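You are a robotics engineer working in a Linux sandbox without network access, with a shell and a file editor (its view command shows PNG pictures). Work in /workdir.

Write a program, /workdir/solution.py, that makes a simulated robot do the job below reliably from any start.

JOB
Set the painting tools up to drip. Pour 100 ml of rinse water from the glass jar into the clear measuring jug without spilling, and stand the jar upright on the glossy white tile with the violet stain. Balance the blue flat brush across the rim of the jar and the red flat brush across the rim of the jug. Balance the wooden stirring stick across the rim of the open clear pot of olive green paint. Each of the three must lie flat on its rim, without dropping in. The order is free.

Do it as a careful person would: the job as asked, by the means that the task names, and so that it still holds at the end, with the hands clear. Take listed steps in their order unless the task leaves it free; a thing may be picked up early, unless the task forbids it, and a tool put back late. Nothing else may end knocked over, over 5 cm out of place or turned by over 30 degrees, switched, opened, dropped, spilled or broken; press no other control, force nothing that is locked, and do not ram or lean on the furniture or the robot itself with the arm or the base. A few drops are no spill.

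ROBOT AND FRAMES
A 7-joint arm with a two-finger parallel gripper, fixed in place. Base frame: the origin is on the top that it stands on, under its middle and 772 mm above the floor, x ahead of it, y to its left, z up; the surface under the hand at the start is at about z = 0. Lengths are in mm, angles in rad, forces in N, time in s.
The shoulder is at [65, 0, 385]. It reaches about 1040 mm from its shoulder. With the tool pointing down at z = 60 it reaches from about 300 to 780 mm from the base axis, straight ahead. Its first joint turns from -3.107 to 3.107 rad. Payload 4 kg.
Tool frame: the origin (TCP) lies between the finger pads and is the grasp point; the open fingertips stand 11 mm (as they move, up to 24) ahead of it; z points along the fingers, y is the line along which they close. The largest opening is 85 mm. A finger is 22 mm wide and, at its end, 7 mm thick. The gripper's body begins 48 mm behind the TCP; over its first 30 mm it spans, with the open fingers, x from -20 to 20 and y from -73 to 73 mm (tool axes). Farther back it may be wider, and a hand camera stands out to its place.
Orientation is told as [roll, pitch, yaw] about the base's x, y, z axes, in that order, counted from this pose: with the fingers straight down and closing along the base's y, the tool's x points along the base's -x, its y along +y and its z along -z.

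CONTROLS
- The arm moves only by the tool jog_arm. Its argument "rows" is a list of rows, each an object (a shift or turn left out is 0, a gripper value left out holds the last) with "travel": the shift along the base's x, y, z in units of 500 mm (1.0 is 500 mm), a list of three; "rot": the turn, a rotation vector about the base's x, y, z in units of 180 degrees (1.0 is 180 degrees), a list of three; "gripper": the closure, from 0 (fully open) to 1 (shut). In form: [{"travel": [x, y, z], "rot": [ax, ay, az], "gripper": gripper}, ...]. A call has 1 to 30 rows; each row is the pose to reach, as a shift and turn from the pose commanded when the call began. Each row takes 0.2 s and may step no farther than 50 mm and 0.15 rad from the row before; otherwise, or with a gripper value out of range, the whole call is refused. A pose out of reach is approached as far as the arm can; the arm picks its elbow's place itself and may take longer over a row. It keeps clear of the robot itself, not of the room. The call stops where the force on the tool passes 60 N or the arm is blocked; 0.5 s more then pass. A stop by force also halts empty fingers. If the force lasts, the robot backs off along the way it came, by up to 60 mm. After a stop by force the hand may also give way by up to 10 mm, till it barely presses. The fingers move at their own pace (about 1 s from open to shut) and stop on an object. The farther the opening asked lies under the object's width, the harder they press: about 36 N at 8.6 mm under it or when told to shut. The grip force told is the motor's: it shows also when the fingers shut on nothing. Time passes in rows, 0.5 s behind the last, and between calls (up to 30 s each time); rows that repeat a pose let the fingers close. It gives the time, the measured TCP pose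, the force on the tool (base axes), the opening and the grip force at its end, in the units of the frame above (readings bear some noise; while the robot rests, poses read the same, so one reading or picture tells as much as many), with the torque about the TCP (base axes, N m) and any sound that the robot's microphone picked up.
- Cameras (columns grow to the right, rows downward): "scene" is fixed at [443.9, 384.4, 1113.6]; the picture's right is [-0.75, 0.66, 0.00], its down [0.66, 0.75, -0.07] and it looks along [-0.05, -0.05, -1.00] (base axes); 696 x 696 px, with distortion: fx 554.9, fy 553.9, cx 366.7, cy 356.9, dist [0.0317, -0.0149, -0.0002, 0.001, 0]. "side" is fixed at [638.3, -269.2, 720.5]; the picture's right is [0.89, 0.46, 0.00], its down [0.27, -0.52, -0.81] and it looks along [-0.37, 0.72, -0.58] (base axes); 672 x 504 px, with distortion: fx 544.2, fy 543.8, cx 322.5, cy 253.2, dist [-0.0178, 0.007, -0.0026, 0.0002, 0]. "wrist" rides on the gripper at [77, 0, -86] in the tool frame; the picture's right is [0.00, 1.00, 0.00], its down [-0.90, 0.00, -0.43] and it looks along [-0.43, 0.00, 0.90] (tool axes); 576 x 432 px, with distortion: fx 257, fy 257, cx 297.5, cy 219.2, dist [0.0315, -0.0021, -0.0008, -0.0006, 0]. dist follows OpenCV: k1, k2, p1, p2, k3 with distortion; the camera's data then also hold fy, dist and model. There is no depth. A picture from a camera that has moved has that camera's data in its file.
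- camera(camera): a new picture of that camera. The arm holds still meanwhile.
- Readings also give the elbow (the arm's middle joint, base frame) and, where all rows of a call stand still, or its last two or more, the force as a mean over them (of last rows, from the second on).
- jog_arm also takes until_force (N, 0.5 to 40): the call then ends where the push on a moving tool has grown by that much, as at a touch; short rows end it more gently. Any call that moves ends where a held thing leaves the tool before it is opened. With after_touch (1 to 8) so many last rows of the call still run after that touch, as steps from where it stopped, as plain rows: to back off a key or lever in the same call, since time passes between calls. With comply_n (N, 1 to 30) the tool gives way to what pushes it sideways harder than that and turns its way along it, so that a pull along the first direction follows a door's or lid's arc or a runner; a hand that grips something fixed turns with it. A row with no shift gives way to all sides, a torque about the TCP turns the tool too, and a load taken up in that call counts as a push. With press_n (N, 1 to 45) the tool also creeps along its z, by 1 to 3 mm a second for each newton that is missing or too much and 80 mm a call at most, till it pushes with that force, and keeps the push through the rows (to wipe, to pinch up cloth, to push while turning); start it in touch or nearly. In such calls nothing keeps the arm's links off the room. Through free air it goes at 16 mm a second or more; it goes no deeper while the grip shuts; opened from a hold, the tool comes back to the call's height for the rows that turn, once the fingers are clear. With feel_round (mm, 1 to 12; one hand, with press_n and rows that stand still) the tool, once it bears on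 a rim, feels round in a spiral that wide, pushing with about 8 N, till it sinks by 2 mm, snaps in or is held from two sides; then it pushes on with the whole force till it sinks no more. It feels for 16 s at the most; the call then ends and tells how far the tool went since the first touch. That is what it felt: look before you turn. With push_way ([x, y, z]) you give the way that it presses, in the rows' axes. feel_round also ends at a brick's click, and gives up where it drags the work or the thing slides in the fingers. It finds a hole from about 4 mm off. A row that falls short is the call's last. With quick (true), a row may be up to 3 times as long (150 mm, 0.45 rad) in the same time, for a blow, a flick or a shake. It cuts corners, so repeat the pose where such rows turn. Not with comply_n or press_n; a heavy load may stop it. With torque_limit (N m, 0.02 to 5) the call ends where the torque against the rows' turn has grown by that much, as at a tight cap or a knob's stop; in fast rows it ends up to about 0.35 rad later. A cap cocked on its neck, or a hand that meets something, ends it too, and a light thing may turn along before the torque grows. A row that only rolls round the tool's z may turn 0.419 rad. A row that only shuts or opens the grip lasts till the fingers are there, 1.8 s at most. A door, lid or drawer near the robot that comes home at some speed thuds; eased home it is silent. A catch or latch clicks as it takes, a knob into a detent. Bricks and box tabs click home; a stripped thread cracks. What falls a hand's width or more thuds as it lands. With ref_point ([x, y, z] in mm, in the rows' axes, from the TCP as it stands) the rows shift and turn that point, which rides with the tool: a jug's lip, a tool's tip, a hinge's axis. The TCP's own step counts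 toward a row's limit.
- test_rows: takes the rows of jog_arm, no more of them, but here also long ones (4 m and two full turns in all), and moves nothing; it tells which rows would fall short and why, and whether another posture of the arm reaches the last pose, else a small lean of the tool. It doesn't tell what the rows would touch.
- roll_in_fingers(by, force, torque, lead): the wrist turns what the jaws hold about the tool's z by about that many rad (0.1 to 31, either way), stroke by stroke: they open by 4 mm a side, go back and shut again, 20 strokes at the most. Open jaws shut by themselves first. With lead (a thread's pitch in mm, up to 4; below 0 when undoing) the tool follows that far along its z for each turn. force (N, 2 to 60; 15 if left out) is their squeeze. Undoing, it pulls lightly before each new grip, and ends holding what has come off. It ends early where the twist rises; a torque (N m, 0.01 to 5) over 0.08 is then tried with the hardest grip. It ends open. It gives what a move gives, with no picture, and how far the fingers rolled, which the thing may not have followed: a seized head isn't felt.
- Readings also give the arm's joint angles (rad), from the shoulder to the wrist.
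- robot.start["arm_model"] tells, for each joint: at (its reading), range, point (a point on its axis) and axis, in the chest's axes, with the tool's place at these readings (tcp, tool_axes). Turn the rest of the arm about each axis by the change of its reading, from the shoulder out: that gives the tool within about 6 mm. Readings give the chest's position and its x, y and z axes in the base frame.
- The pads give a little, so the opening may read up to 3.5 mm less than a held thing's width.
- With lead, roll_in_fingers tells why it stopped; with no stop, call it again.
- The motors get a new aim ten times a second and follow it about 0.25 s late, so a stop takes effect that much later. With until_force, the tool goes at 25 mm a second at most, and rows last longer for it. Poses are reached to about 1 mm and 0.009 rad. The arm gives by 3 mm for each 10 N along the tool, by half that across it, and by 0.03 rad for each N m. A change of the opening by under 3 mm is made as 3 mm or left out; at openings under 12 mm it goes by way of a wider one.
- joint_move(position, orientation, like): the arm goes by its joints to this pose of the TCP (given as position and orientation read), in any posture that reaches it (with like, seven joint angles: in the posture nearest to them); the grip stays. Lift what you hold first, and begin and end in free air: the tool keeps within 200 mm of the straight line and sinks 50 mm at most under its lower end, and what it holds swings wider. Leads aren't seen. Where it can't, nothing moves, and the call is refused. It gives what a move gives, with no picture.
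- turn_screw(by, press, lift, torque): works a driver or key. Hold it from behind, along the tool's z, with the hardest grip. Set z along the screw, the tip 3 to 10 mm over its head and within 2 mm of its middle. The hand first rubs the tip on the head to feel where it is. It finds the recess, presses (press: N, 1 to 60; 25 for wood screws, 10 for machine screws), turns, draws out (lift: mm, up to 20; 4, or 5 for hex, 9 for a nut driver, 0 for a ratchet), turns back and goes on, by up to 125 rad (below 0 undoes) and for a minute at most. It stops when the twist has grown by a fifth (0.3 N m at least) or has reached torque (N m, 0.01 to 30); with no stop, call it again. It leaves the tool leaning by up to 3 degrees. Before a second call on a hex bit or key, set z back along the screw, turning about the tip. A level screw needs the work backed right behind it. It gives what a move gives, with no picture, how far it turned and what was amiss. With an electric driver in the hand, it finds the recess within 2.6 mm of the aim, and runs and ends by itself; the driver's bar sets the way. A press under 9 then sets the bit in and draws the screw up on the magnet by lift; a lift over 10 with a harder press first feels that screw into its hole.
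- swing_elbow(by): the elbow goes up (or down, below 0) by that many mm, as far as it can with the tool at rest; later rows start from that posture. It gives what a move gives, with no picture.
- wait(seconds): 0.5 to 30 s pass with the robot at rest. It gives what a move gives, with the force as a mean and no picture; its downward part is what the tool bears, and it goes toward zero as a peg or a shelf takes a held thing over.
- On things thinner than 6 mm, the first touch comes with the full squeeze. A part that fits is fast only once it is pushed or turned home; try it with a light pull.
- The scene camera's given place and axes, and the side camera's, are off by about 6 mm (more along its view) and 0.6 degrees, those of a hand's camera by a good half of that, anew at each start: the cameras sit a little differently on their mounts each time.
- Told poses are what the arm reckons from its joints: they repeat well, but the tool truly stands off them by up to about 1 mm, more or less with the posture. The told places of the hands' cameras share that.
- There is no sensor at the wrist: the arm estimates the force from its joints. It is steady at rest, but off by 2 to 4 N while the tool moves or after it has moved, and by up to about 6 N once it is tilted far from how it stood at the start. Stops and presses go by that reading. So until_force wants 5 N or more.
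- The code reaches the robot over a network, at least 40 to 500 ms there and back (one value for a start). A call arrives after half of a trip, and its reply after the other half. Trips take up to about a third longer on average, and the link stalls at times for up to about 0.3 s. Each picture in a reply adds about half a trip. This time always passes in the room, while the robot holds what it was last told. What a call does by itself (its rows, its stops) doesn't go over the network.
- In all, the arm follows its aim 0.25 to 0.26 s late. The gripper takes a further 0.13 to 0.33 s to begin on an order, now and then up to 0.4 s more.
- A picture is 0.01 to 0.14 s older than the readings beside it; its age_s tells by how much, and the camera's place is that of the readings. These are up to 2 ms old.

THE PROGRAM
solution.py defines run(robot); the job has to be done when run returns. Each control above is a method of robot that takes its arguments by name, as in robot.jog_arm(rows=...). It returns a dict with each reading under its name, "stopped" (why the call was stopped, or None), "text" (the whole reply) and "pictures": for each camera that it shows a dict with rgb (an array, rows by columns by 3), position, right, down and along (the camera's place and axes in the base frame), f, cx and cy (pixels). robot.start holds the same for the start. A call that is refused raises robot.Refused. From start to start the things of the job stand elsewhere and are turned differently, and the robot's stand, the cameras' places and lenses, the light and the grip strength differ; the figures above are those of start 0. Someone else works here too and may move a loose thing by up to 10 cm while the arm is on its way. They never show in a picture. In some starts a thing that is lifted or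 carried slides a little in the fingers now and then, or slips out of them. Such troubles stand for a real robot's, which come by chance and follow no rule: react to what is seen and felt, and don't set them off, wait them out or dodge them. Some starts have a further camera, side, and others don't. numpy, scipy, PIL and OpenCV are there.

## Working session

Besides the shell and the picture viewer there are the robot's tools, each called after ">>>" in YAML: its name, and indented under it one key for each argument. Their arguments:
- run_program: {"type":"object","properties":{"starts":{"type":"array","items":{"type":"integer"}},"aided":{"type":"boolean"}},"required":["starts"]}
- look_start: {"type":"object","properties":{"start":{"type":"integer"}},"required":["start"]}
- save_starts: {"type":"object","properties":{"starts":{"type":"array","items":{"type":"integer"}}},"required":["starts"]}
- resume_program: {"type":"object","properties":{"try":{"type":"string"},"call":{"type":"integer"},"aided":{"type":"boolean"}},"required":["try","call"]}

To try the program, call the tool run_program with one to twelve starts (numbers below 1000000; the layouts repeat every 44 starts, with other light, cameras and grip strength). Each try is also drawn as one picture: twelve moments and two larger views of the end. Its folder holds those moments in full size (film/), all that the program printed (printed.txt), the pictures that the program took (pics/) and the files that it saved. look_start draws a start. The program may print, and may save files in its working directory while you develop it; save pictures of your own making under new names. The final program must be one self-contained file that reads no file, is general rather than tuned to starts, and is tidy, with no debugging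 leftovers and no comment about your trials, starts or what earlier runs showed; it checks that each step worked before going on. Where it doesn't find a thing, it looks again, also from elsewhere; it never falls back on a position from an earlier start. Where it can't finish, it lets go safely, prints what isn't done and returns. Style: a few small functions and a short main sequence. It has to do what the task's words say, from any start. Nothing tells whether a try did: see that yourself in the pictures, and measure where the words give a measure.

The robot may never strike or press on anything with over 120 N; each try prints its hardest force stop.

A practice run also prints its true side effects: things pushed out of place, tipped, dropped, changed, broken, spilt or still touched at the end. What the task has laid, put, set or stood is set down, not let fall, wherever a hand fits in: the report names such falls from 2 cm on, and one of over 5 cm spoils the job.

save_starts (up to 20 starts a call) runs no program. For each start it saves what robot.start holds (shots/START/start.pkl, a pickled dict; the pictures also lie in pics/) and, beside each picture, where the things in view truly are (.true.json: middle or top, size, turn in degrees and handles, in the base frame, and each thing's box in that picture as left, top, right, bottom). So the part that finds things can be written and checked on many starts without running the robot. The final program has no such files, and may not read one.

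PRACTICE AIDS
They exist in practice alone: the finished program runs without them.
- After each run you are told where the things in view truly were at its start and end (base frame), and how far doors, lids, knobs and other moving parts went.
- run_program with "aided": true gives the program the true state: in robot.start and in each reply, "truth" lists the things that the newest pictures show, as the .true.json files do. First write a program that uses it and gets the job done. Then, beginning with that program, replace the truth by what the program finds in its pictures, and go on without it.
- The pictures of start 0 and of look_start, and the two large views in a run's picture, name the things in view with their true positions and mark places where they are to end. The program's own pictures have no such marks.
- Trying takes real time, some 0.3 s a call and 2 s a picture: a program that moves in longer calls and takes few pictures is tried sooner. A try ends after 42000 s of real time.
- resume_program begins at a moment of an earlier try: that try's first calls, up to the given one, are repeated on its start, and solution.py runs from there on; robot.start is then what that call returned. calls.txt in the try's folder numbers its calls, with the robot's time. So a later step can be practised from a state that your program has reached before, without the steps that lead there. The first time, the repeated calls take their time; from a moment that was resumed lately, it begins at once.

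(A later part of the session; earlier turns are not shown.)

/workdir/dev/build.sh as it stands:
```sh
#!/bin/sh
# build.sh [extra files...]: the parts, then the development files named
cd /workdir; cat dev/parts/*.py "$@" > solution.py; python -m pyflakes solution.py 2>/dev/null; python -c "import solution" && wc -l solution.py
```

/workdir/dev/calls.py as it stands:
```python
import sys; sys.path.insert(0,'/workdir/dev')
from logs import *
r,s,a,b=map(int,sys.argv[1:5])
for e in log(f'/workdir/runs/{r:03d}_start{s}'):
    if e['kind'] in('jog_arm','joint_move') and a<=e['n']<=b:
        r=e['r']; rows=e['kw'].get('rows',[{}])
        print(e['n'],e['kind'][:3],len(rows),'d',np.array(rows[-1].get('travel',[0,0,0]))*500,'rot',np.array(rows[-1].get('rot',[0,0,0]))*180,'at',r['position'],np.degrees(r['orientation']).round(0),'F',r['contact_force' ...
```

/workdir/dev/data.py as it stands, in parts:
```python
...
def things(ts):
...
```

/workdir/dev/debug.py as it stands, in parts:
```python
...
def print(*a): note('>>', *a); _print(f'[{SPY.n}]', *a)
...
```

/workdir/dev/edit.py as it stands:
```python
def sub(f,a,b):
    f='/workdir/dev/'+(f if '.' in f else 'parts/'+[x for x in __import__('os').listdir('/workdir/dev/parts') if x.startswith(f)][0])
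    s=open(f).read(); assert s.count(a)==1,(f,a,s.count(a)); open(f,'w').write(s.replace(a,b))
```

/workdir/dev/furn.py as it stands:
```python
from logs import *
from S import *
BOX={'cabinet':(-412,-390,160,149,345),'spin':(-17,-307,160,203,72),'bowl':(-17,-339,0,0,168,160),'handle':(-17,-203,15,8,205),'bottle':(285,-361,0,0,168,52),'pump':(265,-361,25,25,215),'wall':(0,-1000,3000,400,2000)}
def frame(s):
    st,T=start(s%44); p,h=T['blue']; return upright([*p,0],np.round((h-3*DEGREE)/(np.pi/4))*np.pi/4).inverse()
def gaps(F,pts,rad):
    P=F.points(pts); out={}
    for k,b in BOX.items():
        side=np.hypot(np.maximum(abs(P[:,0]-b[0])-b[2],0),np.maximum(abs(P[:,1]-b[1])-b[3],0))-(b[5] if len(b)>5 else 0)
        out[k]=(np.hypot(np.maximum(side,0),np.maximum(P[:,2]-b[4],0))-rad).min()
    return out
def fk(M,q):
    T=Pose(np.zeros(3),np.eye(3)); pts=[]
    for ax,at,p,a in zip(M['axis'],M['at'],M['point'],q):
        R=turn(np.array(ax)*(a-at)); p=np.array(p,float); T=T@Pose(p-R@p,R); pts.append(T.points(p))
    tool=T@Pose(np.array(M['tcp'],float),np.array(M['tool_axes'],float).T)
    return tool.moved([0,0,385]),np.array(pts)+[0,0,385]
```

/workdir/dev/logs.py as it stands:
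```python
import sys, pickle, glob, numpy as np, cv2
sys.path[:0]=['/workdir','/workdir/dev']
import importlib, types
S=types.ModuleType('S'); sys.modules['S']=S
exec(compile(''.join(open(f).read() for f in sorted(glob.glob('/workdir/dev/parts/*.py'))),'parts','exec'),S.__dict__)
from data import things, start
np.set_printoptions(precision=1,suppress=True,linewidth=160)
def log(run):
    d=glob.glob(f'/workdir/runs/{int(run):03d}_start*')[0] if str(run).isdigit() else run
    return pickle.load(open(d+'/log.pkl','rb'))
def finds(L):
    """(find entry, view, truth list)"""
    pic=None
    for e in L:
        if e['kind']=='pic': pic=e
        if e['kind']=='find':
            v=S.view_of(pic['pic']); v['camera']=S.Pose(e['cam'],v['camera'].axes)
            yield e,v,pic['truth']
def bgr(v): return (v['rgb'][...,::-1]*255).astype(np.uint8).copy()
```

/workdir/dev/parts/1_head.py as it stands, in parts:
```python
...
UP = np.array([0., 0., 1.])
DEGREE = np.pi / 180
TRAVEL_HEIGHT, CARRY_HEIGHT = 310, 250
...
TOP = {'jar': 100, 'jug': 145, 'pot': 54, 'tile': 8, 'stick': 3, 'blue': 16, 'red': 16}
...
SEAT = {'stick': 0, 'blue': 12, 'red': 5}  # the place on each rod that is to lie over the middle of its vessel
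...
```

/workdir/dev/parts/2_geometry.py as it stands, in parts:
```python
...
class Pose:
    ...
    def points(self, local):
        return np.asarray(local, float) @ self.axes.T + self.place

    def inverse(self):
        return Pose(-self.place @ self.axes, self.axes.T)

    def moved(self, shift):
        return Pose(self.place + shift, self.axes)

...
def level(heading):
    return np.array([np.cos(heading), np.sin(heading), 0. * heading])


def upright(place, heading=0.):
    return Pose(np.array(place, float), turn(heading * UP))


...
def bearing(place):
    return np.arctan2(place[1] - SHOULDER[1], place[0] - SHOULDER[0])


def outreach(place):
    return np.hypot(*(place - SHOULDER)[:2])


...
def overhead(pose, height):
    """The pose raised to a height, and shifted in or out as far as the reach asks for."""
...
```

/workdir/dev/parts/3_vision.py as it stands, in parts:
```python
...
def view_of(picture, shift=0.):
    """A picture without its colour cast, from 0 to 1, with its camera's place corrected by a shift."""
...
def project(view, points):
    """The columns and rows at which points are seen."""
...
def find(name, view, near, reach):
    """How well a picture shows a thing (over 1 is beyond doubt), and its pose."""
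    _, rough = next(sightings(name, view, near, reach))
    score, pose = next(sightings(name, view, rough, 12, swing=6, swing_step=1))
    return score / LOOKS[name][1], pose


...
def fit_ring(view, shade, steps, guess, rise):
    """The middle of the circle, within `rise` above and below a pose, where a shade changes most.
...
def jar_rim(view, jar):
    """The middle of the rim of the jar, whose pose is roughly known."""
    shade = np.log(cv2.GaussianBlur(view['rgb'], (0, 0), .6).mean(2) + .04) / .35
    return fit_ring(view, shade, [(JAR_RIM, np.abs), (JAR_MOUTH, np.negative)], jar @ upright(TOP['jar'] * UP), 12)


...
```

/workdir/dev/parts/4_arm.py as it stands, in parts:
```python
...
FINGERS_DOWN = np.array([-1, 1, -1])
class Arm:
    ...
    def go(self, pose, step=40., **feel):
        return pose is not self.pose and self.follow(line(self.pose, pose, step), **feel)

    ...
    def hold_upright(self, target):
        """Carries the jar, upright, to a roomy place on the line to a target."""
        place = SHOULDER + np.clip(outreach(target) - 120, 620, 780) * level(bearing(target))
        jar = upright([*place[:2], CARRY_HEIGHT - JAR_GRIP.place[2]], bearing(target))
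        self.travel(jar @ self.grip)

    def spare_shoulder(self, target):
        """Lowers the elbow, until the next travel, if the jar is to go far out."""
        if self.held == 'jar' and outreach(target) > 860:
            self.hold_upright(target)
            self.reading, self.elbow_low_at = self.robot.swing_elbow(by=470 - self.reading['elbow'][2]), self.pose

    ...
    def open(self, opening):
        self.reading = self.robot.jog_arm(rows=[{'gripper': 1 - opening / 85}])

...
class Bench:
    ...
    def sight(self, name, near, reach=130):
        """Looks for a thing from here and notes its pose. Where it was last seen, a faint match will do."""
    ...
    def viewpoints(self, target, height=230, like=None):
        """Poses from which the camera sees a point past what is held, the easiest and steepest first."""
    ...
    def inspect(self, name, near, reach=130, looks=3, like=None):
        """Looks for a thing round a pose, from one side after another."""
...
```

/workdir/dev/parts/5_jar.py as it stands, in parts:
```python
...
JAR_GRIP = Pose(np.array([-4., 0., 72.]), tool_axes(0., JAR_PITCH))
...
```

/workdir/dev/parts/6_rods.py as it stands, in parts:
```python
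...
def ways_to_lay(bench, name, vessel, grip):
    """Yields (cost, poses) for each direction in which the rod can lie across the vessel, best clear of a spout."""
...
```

```bash
cd /workdir/dev; python - <<'E'
from furn import *
for d in sorted(glob.glob('/workdir/runs/01[567]_start*')):
    s=int(d.split('start')[1]); L=[e for e in log(d) if e['kind'] in('jog_arm','joint_move','swing_elbow')]
    low=[e for e in L if e['r']['elbow'][2]<400]
    if low:
        e=min(low,key=lambda e:e['r']['elbow'][2]); r=e['r']
        print(s,s%44,'calls',[x['n'] for x in low][:1],[x['n'] for x in low][-1:],len(low),'min at',e['n'],np.array(r['elbow']).round(),'tcp',np.array(r['position']).round(),'gap %.0f'%r['finger_gap'],np.array(r['joint angles']))
E
python calls.py 17 139 98 116 | cut -c1-200 | sed 's/F \[[^]]*\]//'
```

```text
1 1 calls [94] [98] 3 min at 95 [414. 225. 350.] tcp [543. 804. 235.] gap 80 [ 0.6  1.7 -1.7  0.9  2.2  0.5 -1.5]
10 10 calls [117] [122] 6 min at 119 [450. 151. 337.] tcp [700. 626.  80.] gap 77 [ 0.4  1.7 -1.3  0.9 -0.7 -0.6  2. ]
13 13 calls [106] [111] 6 min at 108 [406. 235. 337.] tcp [666. 718.  80.] gap 79 [ 0.6  1.7 -1.3  0.6 -1.  -0.5  2.2]
18 18 calls [118] [123] 6 min at 120 [445. 162. 335.] tcp [629. 659.  81.] gap 80 [ 0.4  1.7 -1.3  1.1 -0.7 -0.7  1.9]
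20 20 calls [89] [93] 3 min at 90 [ 458. -133.  354.] tcp [983. 144. 236.] gap 80 [-0.3  1.7 -1.6  0.9 -0.9 -0.5  1.6]
22 22 calls [103] [188] 10 min at 133 [318. 327. 323.] tcp [788. 624.  80.] gap 80 [ 0.9  1.7  1.4  0.5  1.2 -0.5 -2.6]
35 35 calls [258] [261] 4 min at 259 [ 128. -415.  380.] tcp [  46. -449.   24.] gap 30 [-1.4  1.6  0.8  0.7 -0.6  1.9 -2.9]
36 36 calls [115] [143] 3 min at 115 [393. 254. 339.] tcp [674. 724.  85.] gap 79 [ 0.7  1.7 -1.3  0.5 -1.2 -0.5  2.5]
42 42 calls [101] [104] 4 min at 103 [459. 128. 344.] tcp [715. 594.  81.] gap 80 [ 0.3  1.7 -1.3  1.   2.4  0.6 -1.2]
43 43 calls [76] [77] 2 min at 76 [ 150. -411.  388.] tcp [565. -72.  72.] gap 85 [-1.3  1.6 -1.   2.  -0.9 -0.1  2.7]
110 22 calls [103] [108] 6 min at 105 [317. 329. 330.] tcp [790. 619.  81.] gap 79 [ 0.9  1.7  1.4  0.5  1.2 -0.5 -2.5]
112 24 calls [101] [104] 4 min at 103 [434. 188. 344.] tcp [724. 645.  79.] gap 80 [ 0.5  1.7 -1.2  0.7 -0.9 -0.5  2.1]
119 31 calls [71] [119] 8 min at 116 [417. 217. 331.] tcp [731. 671.  80.] gap 79 [ 0.6  1.7 -1.3  0.5 -1.1 -0.5  2.4]
123 35 calls [257] [265] 6 min at 265 [ 148. -411.  365.] tcp [  22. -460.   27.] gap 30 [-1.3  1.6  0.8  0.6 -0.6  1.9 -2.9]
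124 36 calls [101] [106] 6 min at 103 [382. 264. 324.] tcp [683. 732.  80.] gap 79 [ 0.7  1.7 -1.4  0.4 -1.2 -0.4  2.5]
94 6 calls [124] [129] 6 min at 126 [453. 146. 343.] tcp [722. 609.  80.] gap 78 [ 0.4  1.7 -1.3  0.9 -0.8 -0.6  2. ]
133 1 calls [99] [120] 9 min at 117 [459. 102. 296.] tcp [ 99. 287.  80.] gap 80 [ 0.3  1.8 -1.4  1.7  0.9  1.5  1.7]
139 7 calls [115] [120] 6 min at 117 [467.  17. 280.] tcp [148. 322.  80.] gap 80 [ 0.1  1.8 -1.4  1.7  0.9  1.3  1.5]
145 13 calls [129] [134] 6 min at 131 [237. 379. 339.] tcp [668. 717.  80.] gap 79 [ 1.2  1.7  1.3  0.7  1.1 -0.5 -2.3]
152 20 calls [129] [134] 6 min at 131 [-21. 405. 302.] tcp [282. 124.  81.] gap 80 [ 1.8  1.8  1.4  1.8 -0.8  1.5 -1.6]
154 22 calls [110] [115] 6 min at 113 [421. 207. 323.] tcp [790. 624.  77.] gap 85 [ 0.5  1.7 -1.3  0.4 -1.2 -0.4  2.5]
159 27 calls [126] [131] 6 min at 128 [250. 373. 339.] tcp [711. 666.  81.] gap 79 [ 1.1  1.7  1.3  0.8  1.  -0.5 -2.2]
161 29 calls [115] [120] 6 min at 117 [272. 361. 340.] tcp [747. 627.  81.] gap 80 [ 1.1  1.7  1.3  0.7  1.  -0.5 -2.2]
163 31 calls [112] [117] 6 min at 114 [277. 357. 332.] tcp [730. 672.  80.] gap 79 [ 1.1  1.7  1.3  0.6  1.1 -0.5 -2.4]
167 35 calls [108] [112] 3 min at 109 [ 297. -347.  353.] tcp [ 221. -937.  236.] gap 78 [-0.9  1.6  1.7  0.9  1.  -0.5 -1.8]
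168 36 calls [111] [116] 6 min at 113 [265. 362. 324.] tcp [683. 731.  80.] gap 79 [ 1.1  1.7  1.4  0.5  1.2 -0.5 -2.6]
169 37 calls [112] [117] 6 min at 114 [217. 388. 339.] tcp [711. 571.  80.] gap 79 [ 1.2  1.7  1.3  1.1  0.7 -0.7 -1.9]
99 jog 12 d [ 58.1 107.9   4.8] rot [ 14.8  33.1 -29. ] at [589.2, 686.5, 256.0] [-36.  30. 176.]  q [ 0.8  1.1 -0.4  1.   0.7  0.4 -1.3] el [326. 252. 592.]  
100 jog 3 d [  0.2  -0.2 -17.7] rot [ 6.3  7.8 -0. ] at [589.6, 686.8, 237.4] [-42.  21. 173.]  q [ 0.7  1.1 -0.5  1.   0.6  0.4 -1.2] el [361. 227. 572.]  
103 jog 24 d [-0.2  0.2  2.7] rot [-6.3 -7.8 -0. ] at [589.6, 686.7, 238.5] [-36.  30. 176.]  q [ 0.8  1.1 -0.4  1.   0.7  0.4 -1.3] el [329. 255. 584.]  
104 jog 13 d [ -58.1 -107.9   10.2] rot [-14.8 -33.1  29. ] at [530.8, 578.5, 249.6] [   0.   55. -129.]  q [ 1.3  0.9  0.7  1.7  0.7 -0.5 -1.1] el [158. 313. 648.]  
107 jog 1 d [0. 0. 0.] rot [-0. -0.  0.] at [531.2, 578.9, 249.4] [   0.   55. -129.]  q [ 1.1  0.8  0.3  1.7  0.4 -0.3 -0.5] el [215. 264. 673.]  
111 jog 20 d [-202.3 -305.     0.2] rot [-33.8 -10.9 111.2] at [329.4, 273.0, 250.0] [  0.  25. -15.]  q [-0.2  1.3 -1.7  1.7  0.8  1.5  1.3] el [456. -75. 508.]  
115 jog 9 d [-155.8   48.1 -123.1] rot [ 3.9 29.8 14.8] at [172.7, 321.6, 125.9] [-0. 55.  0.]  q [ 0.1  1.8 -1.5  1.7  0.8  1.4  1.5] el [474.  12. 312.]  
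116 jog 10 d [-24.6  -0.1 -39.2] rot [0. 0. 0.] at [148.1, 321.5, 87.5] [ 0. 55.  0.]  q [ 0.1  1.8 -1.4  1.7  0.9  1.3  1.5] el [469.  17. 288.]  
```

```bash
cd /workdir/dev; cat > t_high.py <<'E'
from logs import *
from S import *
R={k:[] for k in TOP}
for d in sorted(glob.glob('/workdir/runs/01[67]_start*')):
    L=log(d); V=[view_of(e['pic']) for e in L if e['kind']=='pic'][1:3] if 0 else [view_of(e['pic']) for e in [e for e in L if e['kind']=='pic'][1:3]]
    for name in TOP:
        got=upright(*[e for e in L if e['kind']=='find' and e['name']==name and e['score']>1][0]['got'])
        for v in V:
            c,r=project(v,got.place+TOP[name]*UP)
            if abs(c-297)<130 and 60<r<290: R[name].append((find(name,v,got,15)[0],np.linalg.norm(v['camera'].place-got.place)))
for k,v in R.items():
    v=np.array(sorted(v)); print(k,len(v),np.round(v[:6,0],2).tolist(),'at',v[:6,1].round().tolist(),'median %.2f'%np.median(v[:,0]))
E
timeout 550 python t_high.py
```

```text
jar 26 [0.63, 1.07, 1.1, 1.16, 1.2, 1.21] at [599.0, 552.0, 565.0, 579.0, 557.0, 574.0] median 1.32
jug 15 [1.38, 1.38, 1.41, 1.45, 1.5, 1.51] at [547.0, 557.0, 558.0, 556.0, 549.0, 548.0] median 1.55
pot 32 [0.19, 0.25, 0.36, 1.31, 2.03, 2.03] at [618.0, 588.0, 583.0, 569.0, 583.0, 543.0] median 2.24
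tile 13 [1.18, 1.27, 1.38, 1.41, 1.45, 1.51] at [548.0, 556.0, 546.0, 556.0, 563.0, 573.0] median 1.53
stick 27 [0.98, 1.12, 1.17, 1.2, 1.47, 1.49] at [580.0, 559.0, 532.0, 585.0, 597.0, 560.0] median 1.54
blue 24 [1.29, 1.45, 1.48, 1.48, 1.5, 1.52] at [603.0, 589.0, 569.0, 568.0, 592.0, 552.0] median 1.55
red 20 [1.22, 1.32, 1.34, 1.35, 1.36, 1.36] at [588.0, 574.0, 552.0, 582.0, 555.0, 608.0] median 1.41
```

```bash
cd /workdir/dev; python - <<'E'
from edit import sub
sub('1',"TRAVEL_HEIGHT, CARRY_HEIGHT = 310, 250","SURVEY_HEIGHT, TRAVEL_HEIGHT, CARRY_HEIGHT, LOOK_HEIGHT = 430, 310, 250, 230")
sub('4','''    def spare_shoulder(self, target):
        """Lowers the elbow, until the next travel, if the jar is to go far out."""
        if self.held == 'jar' and outreach(target) > 860:
            self.hold_upright(target)
            self.reading, self.elbow_low_at = self.robot.swing_elbow(by=470 - self.reading['elbow'][2]), self.pose

    def rise(self):
        self.go(overhead(self.pose, CARRY_HEIGHT if self.held == 'jar' else TRAVEL_HEIGHT))
''','''    def set_elbow(self, target):
        """Keeps the elbow clear of the bench; for a far target it spares the shoulder by lowering it for a while."""
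        if outreach(target) > 860:
            self.hold_upright(target)
            self.reading, self.elbow_low_at = self.robot.swing_elbow(by=470 - self.reading['elbow'][2]), self.pose
        elif self.reading['elbow'][2] < 560:
            self.reading = self.robot.swing_elbow(by=150)

    def rise(self, height=TRAVEL_HEIGHT):
        self.go(overhead(self.pose, height))
''')
sub('4',"        arm.spare_shoulder(self.things[name].place)\n","        if arm.held == 'jar':\n            arm.set_elbow(self.things[name].place)\n")
sub('4',"def viewpoints(self, target, height=230, like=None):","def viewpoints(self, target, height=LOOK_HEIGHT, like=None):")
sub('4','''    def inspect(self, name, near, reach=130, looks=3, like=None):
        """Looks for a thing round a pose, from one side after another."""
        poses, eyes = self.viewpoints(near.place + TOP[name] * UP, like=like), []''','''    def inspect(self, name, near, reach=130, looks=3, **choice):
        """Looks for a thing round a pose, from one side after another."""
        poses, eyes = self.viewpoints(near.place + TOP[name] * UP, **choice), []''')
sub('4',"self.middle.points([ahead, aside, 0]), 430))","self.middle.points([ahead, aside, 0]), SURVEY_HEIGHT))")
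sub('4','''    def search(self, name):''','''    def borne_out(self, name, match):
        """Whether two views from high up agree on a match, as they do not where it falls on something tall."""
        if sum(find(name, view, match, 15)[0] > 1 for view in self.wide_views) > 1:
            return True
        self.arm.rise(SURVEY_HEIGHT)
        return self.inspect(name, match, 25, looks=2, height=SURVEY_HEIGHT)

    def search(self, name):''')
sub('4',"if places and self.inspect(name, places[0], 60, looks=2):","if places and self.borne_out(name, places[0]) and self.inspect(name, places[0], 60, looks=2):")
sub('6','''def ways_to_lay(bench, name, vessel, grip):
    """Yields (cost, poses) for each direction in which the rod can lie across the vessel, best clear of a spout."""
    stand = bench.things[vessel]
    for heading in np.arange(0, 360, 15) * DEGREE:
        goal = upright(stand.place + TOP[vessel] * UP - SEAT[name] * level(heading), heading) @ grip
        on_spout = vessel == 'jug' and abs(np.sin(heading - stand.heading)) < .55
        yield 1. * on_spout, [goal.moved(60 * UP), goal.moved(25 * UP), goal]
''','''def ways_to_lay(bench, name, vessel, grip, shortfall=16):
    """Yields (cost, poses) for each direction in which the rod can lie across the vessel, best clear of a spout.
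    On a vessel at the limit of the reach, it may lie a little short of the middle."""
    stand = bench.things[vessel]
    shorts = range(0, shortfall + 1, 8) if outreach(stand.place) > 850 else [0]
    for heading, short in product(np.arange(0, 360, 15) * DEGREE, shorts):
        middle = stand.place + TOP[vessel] * UP - short * level(bearing(stand.place))
        goal = upright(middle - SEAT[name] * level(heading), heading) @ grip
        on_spout = vessel == 'jug' and abs(np.sin(heading - stand.heading)) < .55
        yield on_spout + (short / 8) ** 2, [goal.moved(60 * UP), goal.moved(25 * UP), goal]
''')
sub('6',"for cost, way in ways_to_lay(bench, name, vessel, grip))","for cost, way in ways_to_lay(bench, name, vessel, grip, 8))")
sub('6','''    if bench.inspect(name, rod, reach=40) and bench.sight(vessel, bench.things[vessel]):
''','''    if bench.inspect(name, rod, reach=40):
        bench.sight(vessel, bench.things[vessel])
''')
E
(timeout 560 python t_plan3.py 1 13 20 22 24 27  > /tmp/p3a.txt &  timeout 560 python t_plan3.py 29 31 34 35 36 39 > /tmp/p3b.txt; wait); cat /tmp/p3a.txt /tmp/p3b.txt; grep -n "SEAT\|COM\|centre of mass" -r *.py | head
```

```text
 1 views  7 [12, 12] | blue 135 p75/  0 lay 14 v10 | stick  63 p90/  0 lay 24 v22 | red  14 p49/-10 lay  9 v 7
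13 views  6 [17, 11] | blue  45 p42/  0 lay 11 v 7 | stick  70 p90/  0 lay 24 v20 | red   6 p69/-15 lay 13 v17
20 views  6 [10, 16] | blue 125 p75/  0 lay 11 v20 | stick  41 p90/  0 lay 24 v27 | red  18 p45/-10 lay  9 v 4
22 views  6 [19, 10] | blue   4 p34/ 10 lay  6 v 5 | stick  40 p90/  0 lay 24 v22 | red  27 p72/-10 lay 24 v29
24 views  7 [20, 11] | blue  31 p42/  0 lay  6 v 6 | stick  35 p90/  0 lay 24 v25 | red  29 p75/-15 lay 14 v19
27 views  6 [19, 11] | blue  30 p35/  0 lay 10 v 5 | stick  64 p90/  0 lay 24 v22 | red  27 p72/-10 lay 14 v20
29 views  7 [21, 11] | blue  34 p42/  0 lay  8 v 5 | stick  49 p90/  0 lay 24 v26 | red  14 p75/-15 lay 15 v21
31 views  6 [19, 9] | blue  36 p42/  0 lay  9 v 5 | stick  37 p90/  0 lay 24 v25 | red  42 p72/-10 lay 18 v21
34 views  6 [19, 9] | blue  38 p42/  0 lay 10 v 6 | stick  54 p75/  0 lay 24 v23 | red  26 p72/-10 lay 17 v21
35 views  6 [10, 19] | blue 128 p75/  0 lay 10 v20 | stick  50 p75/  0 lay 13 v21 | red  11 p45/-10 lay  9 v 4
36 views  6 [20, 10] | blue  26 p35/  0 lay 11 v 5 | stick  41 p90/  0 lay 24 v23 | red  17 p69/-15 lay 18 v23
39 views  6 [16, 11] | blue  30 p42/  0 lay  8 v 5 | stick  47 p90/  0 lay 24 v23 | red  45 p72/-10 lay 16 v19
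t_plan3.py:10:    b.clutter={k:clutter(v,b.things[k].place) if k in SEAT else [] for k in T}
```

```bash
cd /workdir; grep -v "^ *\[[0-9]*\] jog" runs/017_start145/trace.txt | sed -n '14,32p' | cut -c1-150; cd dev; python - <<'E'
from logs import *
L=log('/workdir/runs/017_start145'); P=[e for e in L if e['kind']=='pic' and 80<e['n']<=121]
print([e['n'] for e in P])
ims=[P[i]['pic']['rgb'][120:432,140:460,::-1] for i in range(len(P))]
cv2.imwrite('/tmp/g145.png',np.hstack(ims[-5:]))
E
```

```text
[79 157s] enter jar -> [496.8 376.6  72. ] az86 pitch35 roll0 q[ 0.3  0.9  0.1  1.9  1.5 -1.  -0.4]
[82 159s] find jar 1.41 in_place 110 [497.1 379.6   0. ] h48 off 1
[85 166s] close jar gap 78.8 grip [-4.  0. 72.] az0 pitch35 roll0 q[ 0.3  1.1  0.1  1.8  1.3 -1.  -0.2]
[90 174s] gauge water 218.9 grip [-3.5 -0.9 70.5] az0 pitch35 roll0 exact pitch 35.00 roll 0.00
[94 182s] find jug 1.36 sight 130 [250.1 172.6   0. ] h-159 off 0
[96 188s] enter jug -> [268.2 155.3 239.4] az167 pitch68 roll-9 q[ 0.7  0.3  0.4  2.1  2.8 -1.1 -0.7]
[99 190s] find jug 0.90 in_place 110 [249.1 173.6   0. ] h-156 off 1
[99 190s] has_slid False
[100 198s] pour_once amount 100.0 water 218.9 end 71.2
[104 206s] gauge water 125.0 grip [-3.4 -0.8 70.8] az-0 pitch35 roll0 exact pitch 35.00 roll 0.00
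[108 214s] find jug 1.21 sight 130 [249.1 173.6   0. ] h-159 off 1
[110 219s] enter jug -> [267.1 156.5 239.7] az166 pitch67 roll-9 q[ 0.9  0.4  0.7  2.1  2.7 -1.1 -0.5]
[113 223s] find jug 0.95 in_place 110 [249.1 173.6   0. ] h-157 off 0
>> pour: the rim of the jar or the edge of its water cannot be seen
[120 236s] gauge water 120.4 grip [-3.5 -0.8 70.5] az-0 pitch35 roll0 exact pitch 35.00 roll 0.00
>> poured 98 ml
[124 242s] find tile 2.22 sight 130 [685.1 738.6   0. ] h16 off 1
[129 255s] enter tile -> [667.9 717.1  78.5] az50 pitch35 roll0 q[ 1.3  1.6  1.3  0.9  1.  -0.6 -2.2]
[131 261s] lower touch True at 15.1 over goal, F [-2.1, -0.2, -1.4]
[82, 90, 94, 99, 104, 108, 113, 120]
```

View /tmp/g145.png

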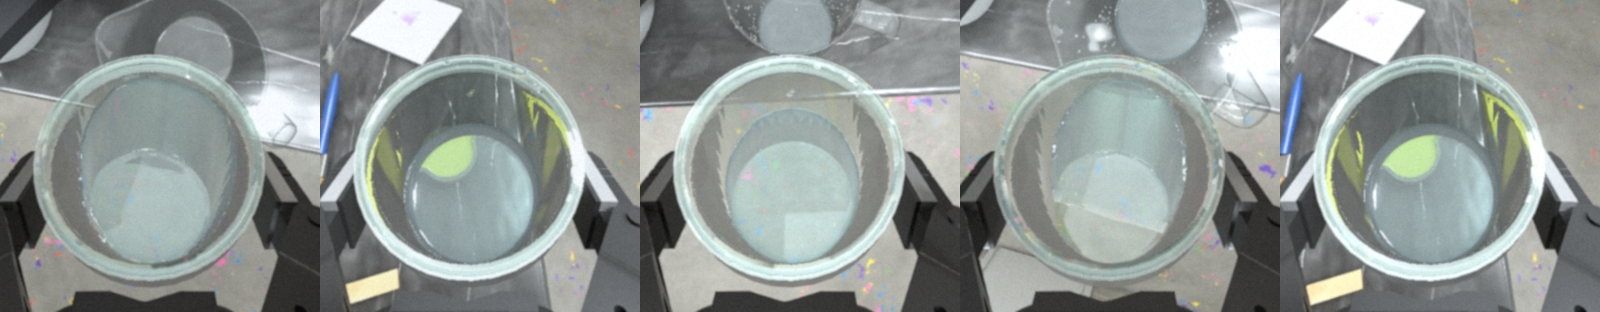

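```bash
cd /workdir/dev; cat > t_slid.py <<'E'
from logs import *
from S import *
import S,re
orig=S.minimize; last=[]
def mz(*a,**k):
    r=orig(*a,**k); last.append(r); return r
S.minimize=mz
out=[]
for d in sorted(glob.glob('/workdir/runs/01[67]_start*')):
    L=log(d); tr=open(d+'/trace.txt').read()
    shift=np.array(re.search(r'calibrate \[(.*)\]',tr)[1].split(),float)
    ns=[int(n) for n in re.findall(r'\[(\d+) \d+s\] find jug \S+ in_place',tr)]
    for i,e in enumerate(L):
        if e['kind']=='pic' and e['n'] in ns:
            r=L[i-1]['r']
            if r['finger_gap']<70: continue
            tool=Pose(np.array(r['position']),Rotation.from_euler('xyz',r['orientation']).as_matrix()*FINGERS_DOWN)
            v=view_of(e['pic'],tool.axes@shift); jar=tool@JAR_GRIP.inverse(); last.clear()
            try: jar_rim(v,jar)
            except Trouble: pass
            b=min(last,key=lambda f:f.fun); out.append((round(-b.fun,2),round(np.linalg.norm(b.x-jar.points(100*UP)),1),d[-3:]))
print([(float(a),float(b),c) for a,b,c in sorted(out)])
E
timeout 500 python t_slid.py
```

```text
[(0.3, 3.2, '145'), (0.4, 2.0, '145'), (0.41, 2.0, '161'), (0.43, 1.8, '169'), (0.44, 0.4, 't89'), (0.44, 1.3, 't96'), (0.44, 1.4, '140'), (0.48, 0.5, '139'), (0.48, 1.5, '119'), (0.48, 1.8, '123'), (0.49, 0.5, 't89'), (0.49, 1.0, '124'), (0.5, 0.8, '163'), (0.5, 1.5, 't94'), (0.52, 1.4, '119'), (0.56, 1.2, 't94'), (0.57, 0.3, 't95'), (0.57, 1.8, '121'), (0.58, 2.1, 't91'), (0.59, 3.7, '112'), (0.6, 1.0, '110'), (0.61, 1.7, '114'), (0.61, 1.7, '168'), (0.62, 0.9, '159'), (0.62, 1.6, '154'), (0.63, 1.0, '152'), (0.64, 1.6, '167'), (0.65, 0.2, '133')]
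```

```bash
cd /workdir/dev; python - <<'E'
from edit import sub
sub('3',"def fit_ring(view, shade, steps, guess, rise):","def fit_ring(view, shade, steps, guess, rise, needed):")
sub('3',"if best.fun > -.35:","if -best.fun < needed:")
sub('3',"jar @ upright(TOP['jar'] * UP), 12)","jar @ upright(TOP['jar'] * UP), 12, .25)")
sub('3',"upright(rim - 52 * UP), 36)","upright(rim - 52 * UP), 36, .35)")
sub('5',"(3.2, 4.1, 4.6)","(3.2, 4.1, 4.8)")
E
cd ..; dev/build.sh dev/debug.py; awk 'length>125{print FILENAME": "FNR": "length}' dev/parts/*.py; cp -r dev/parts /tmp/parts_bak_4; python -c "
for l in (22,20,7,1,35,34,39,24,12,42,2,17): print(l+176,end=', ')"
```

```text
1038 solution.py
198, 196, 183, 177, 211, 210, 215, 200, 188, 218, 178, 193, 
```

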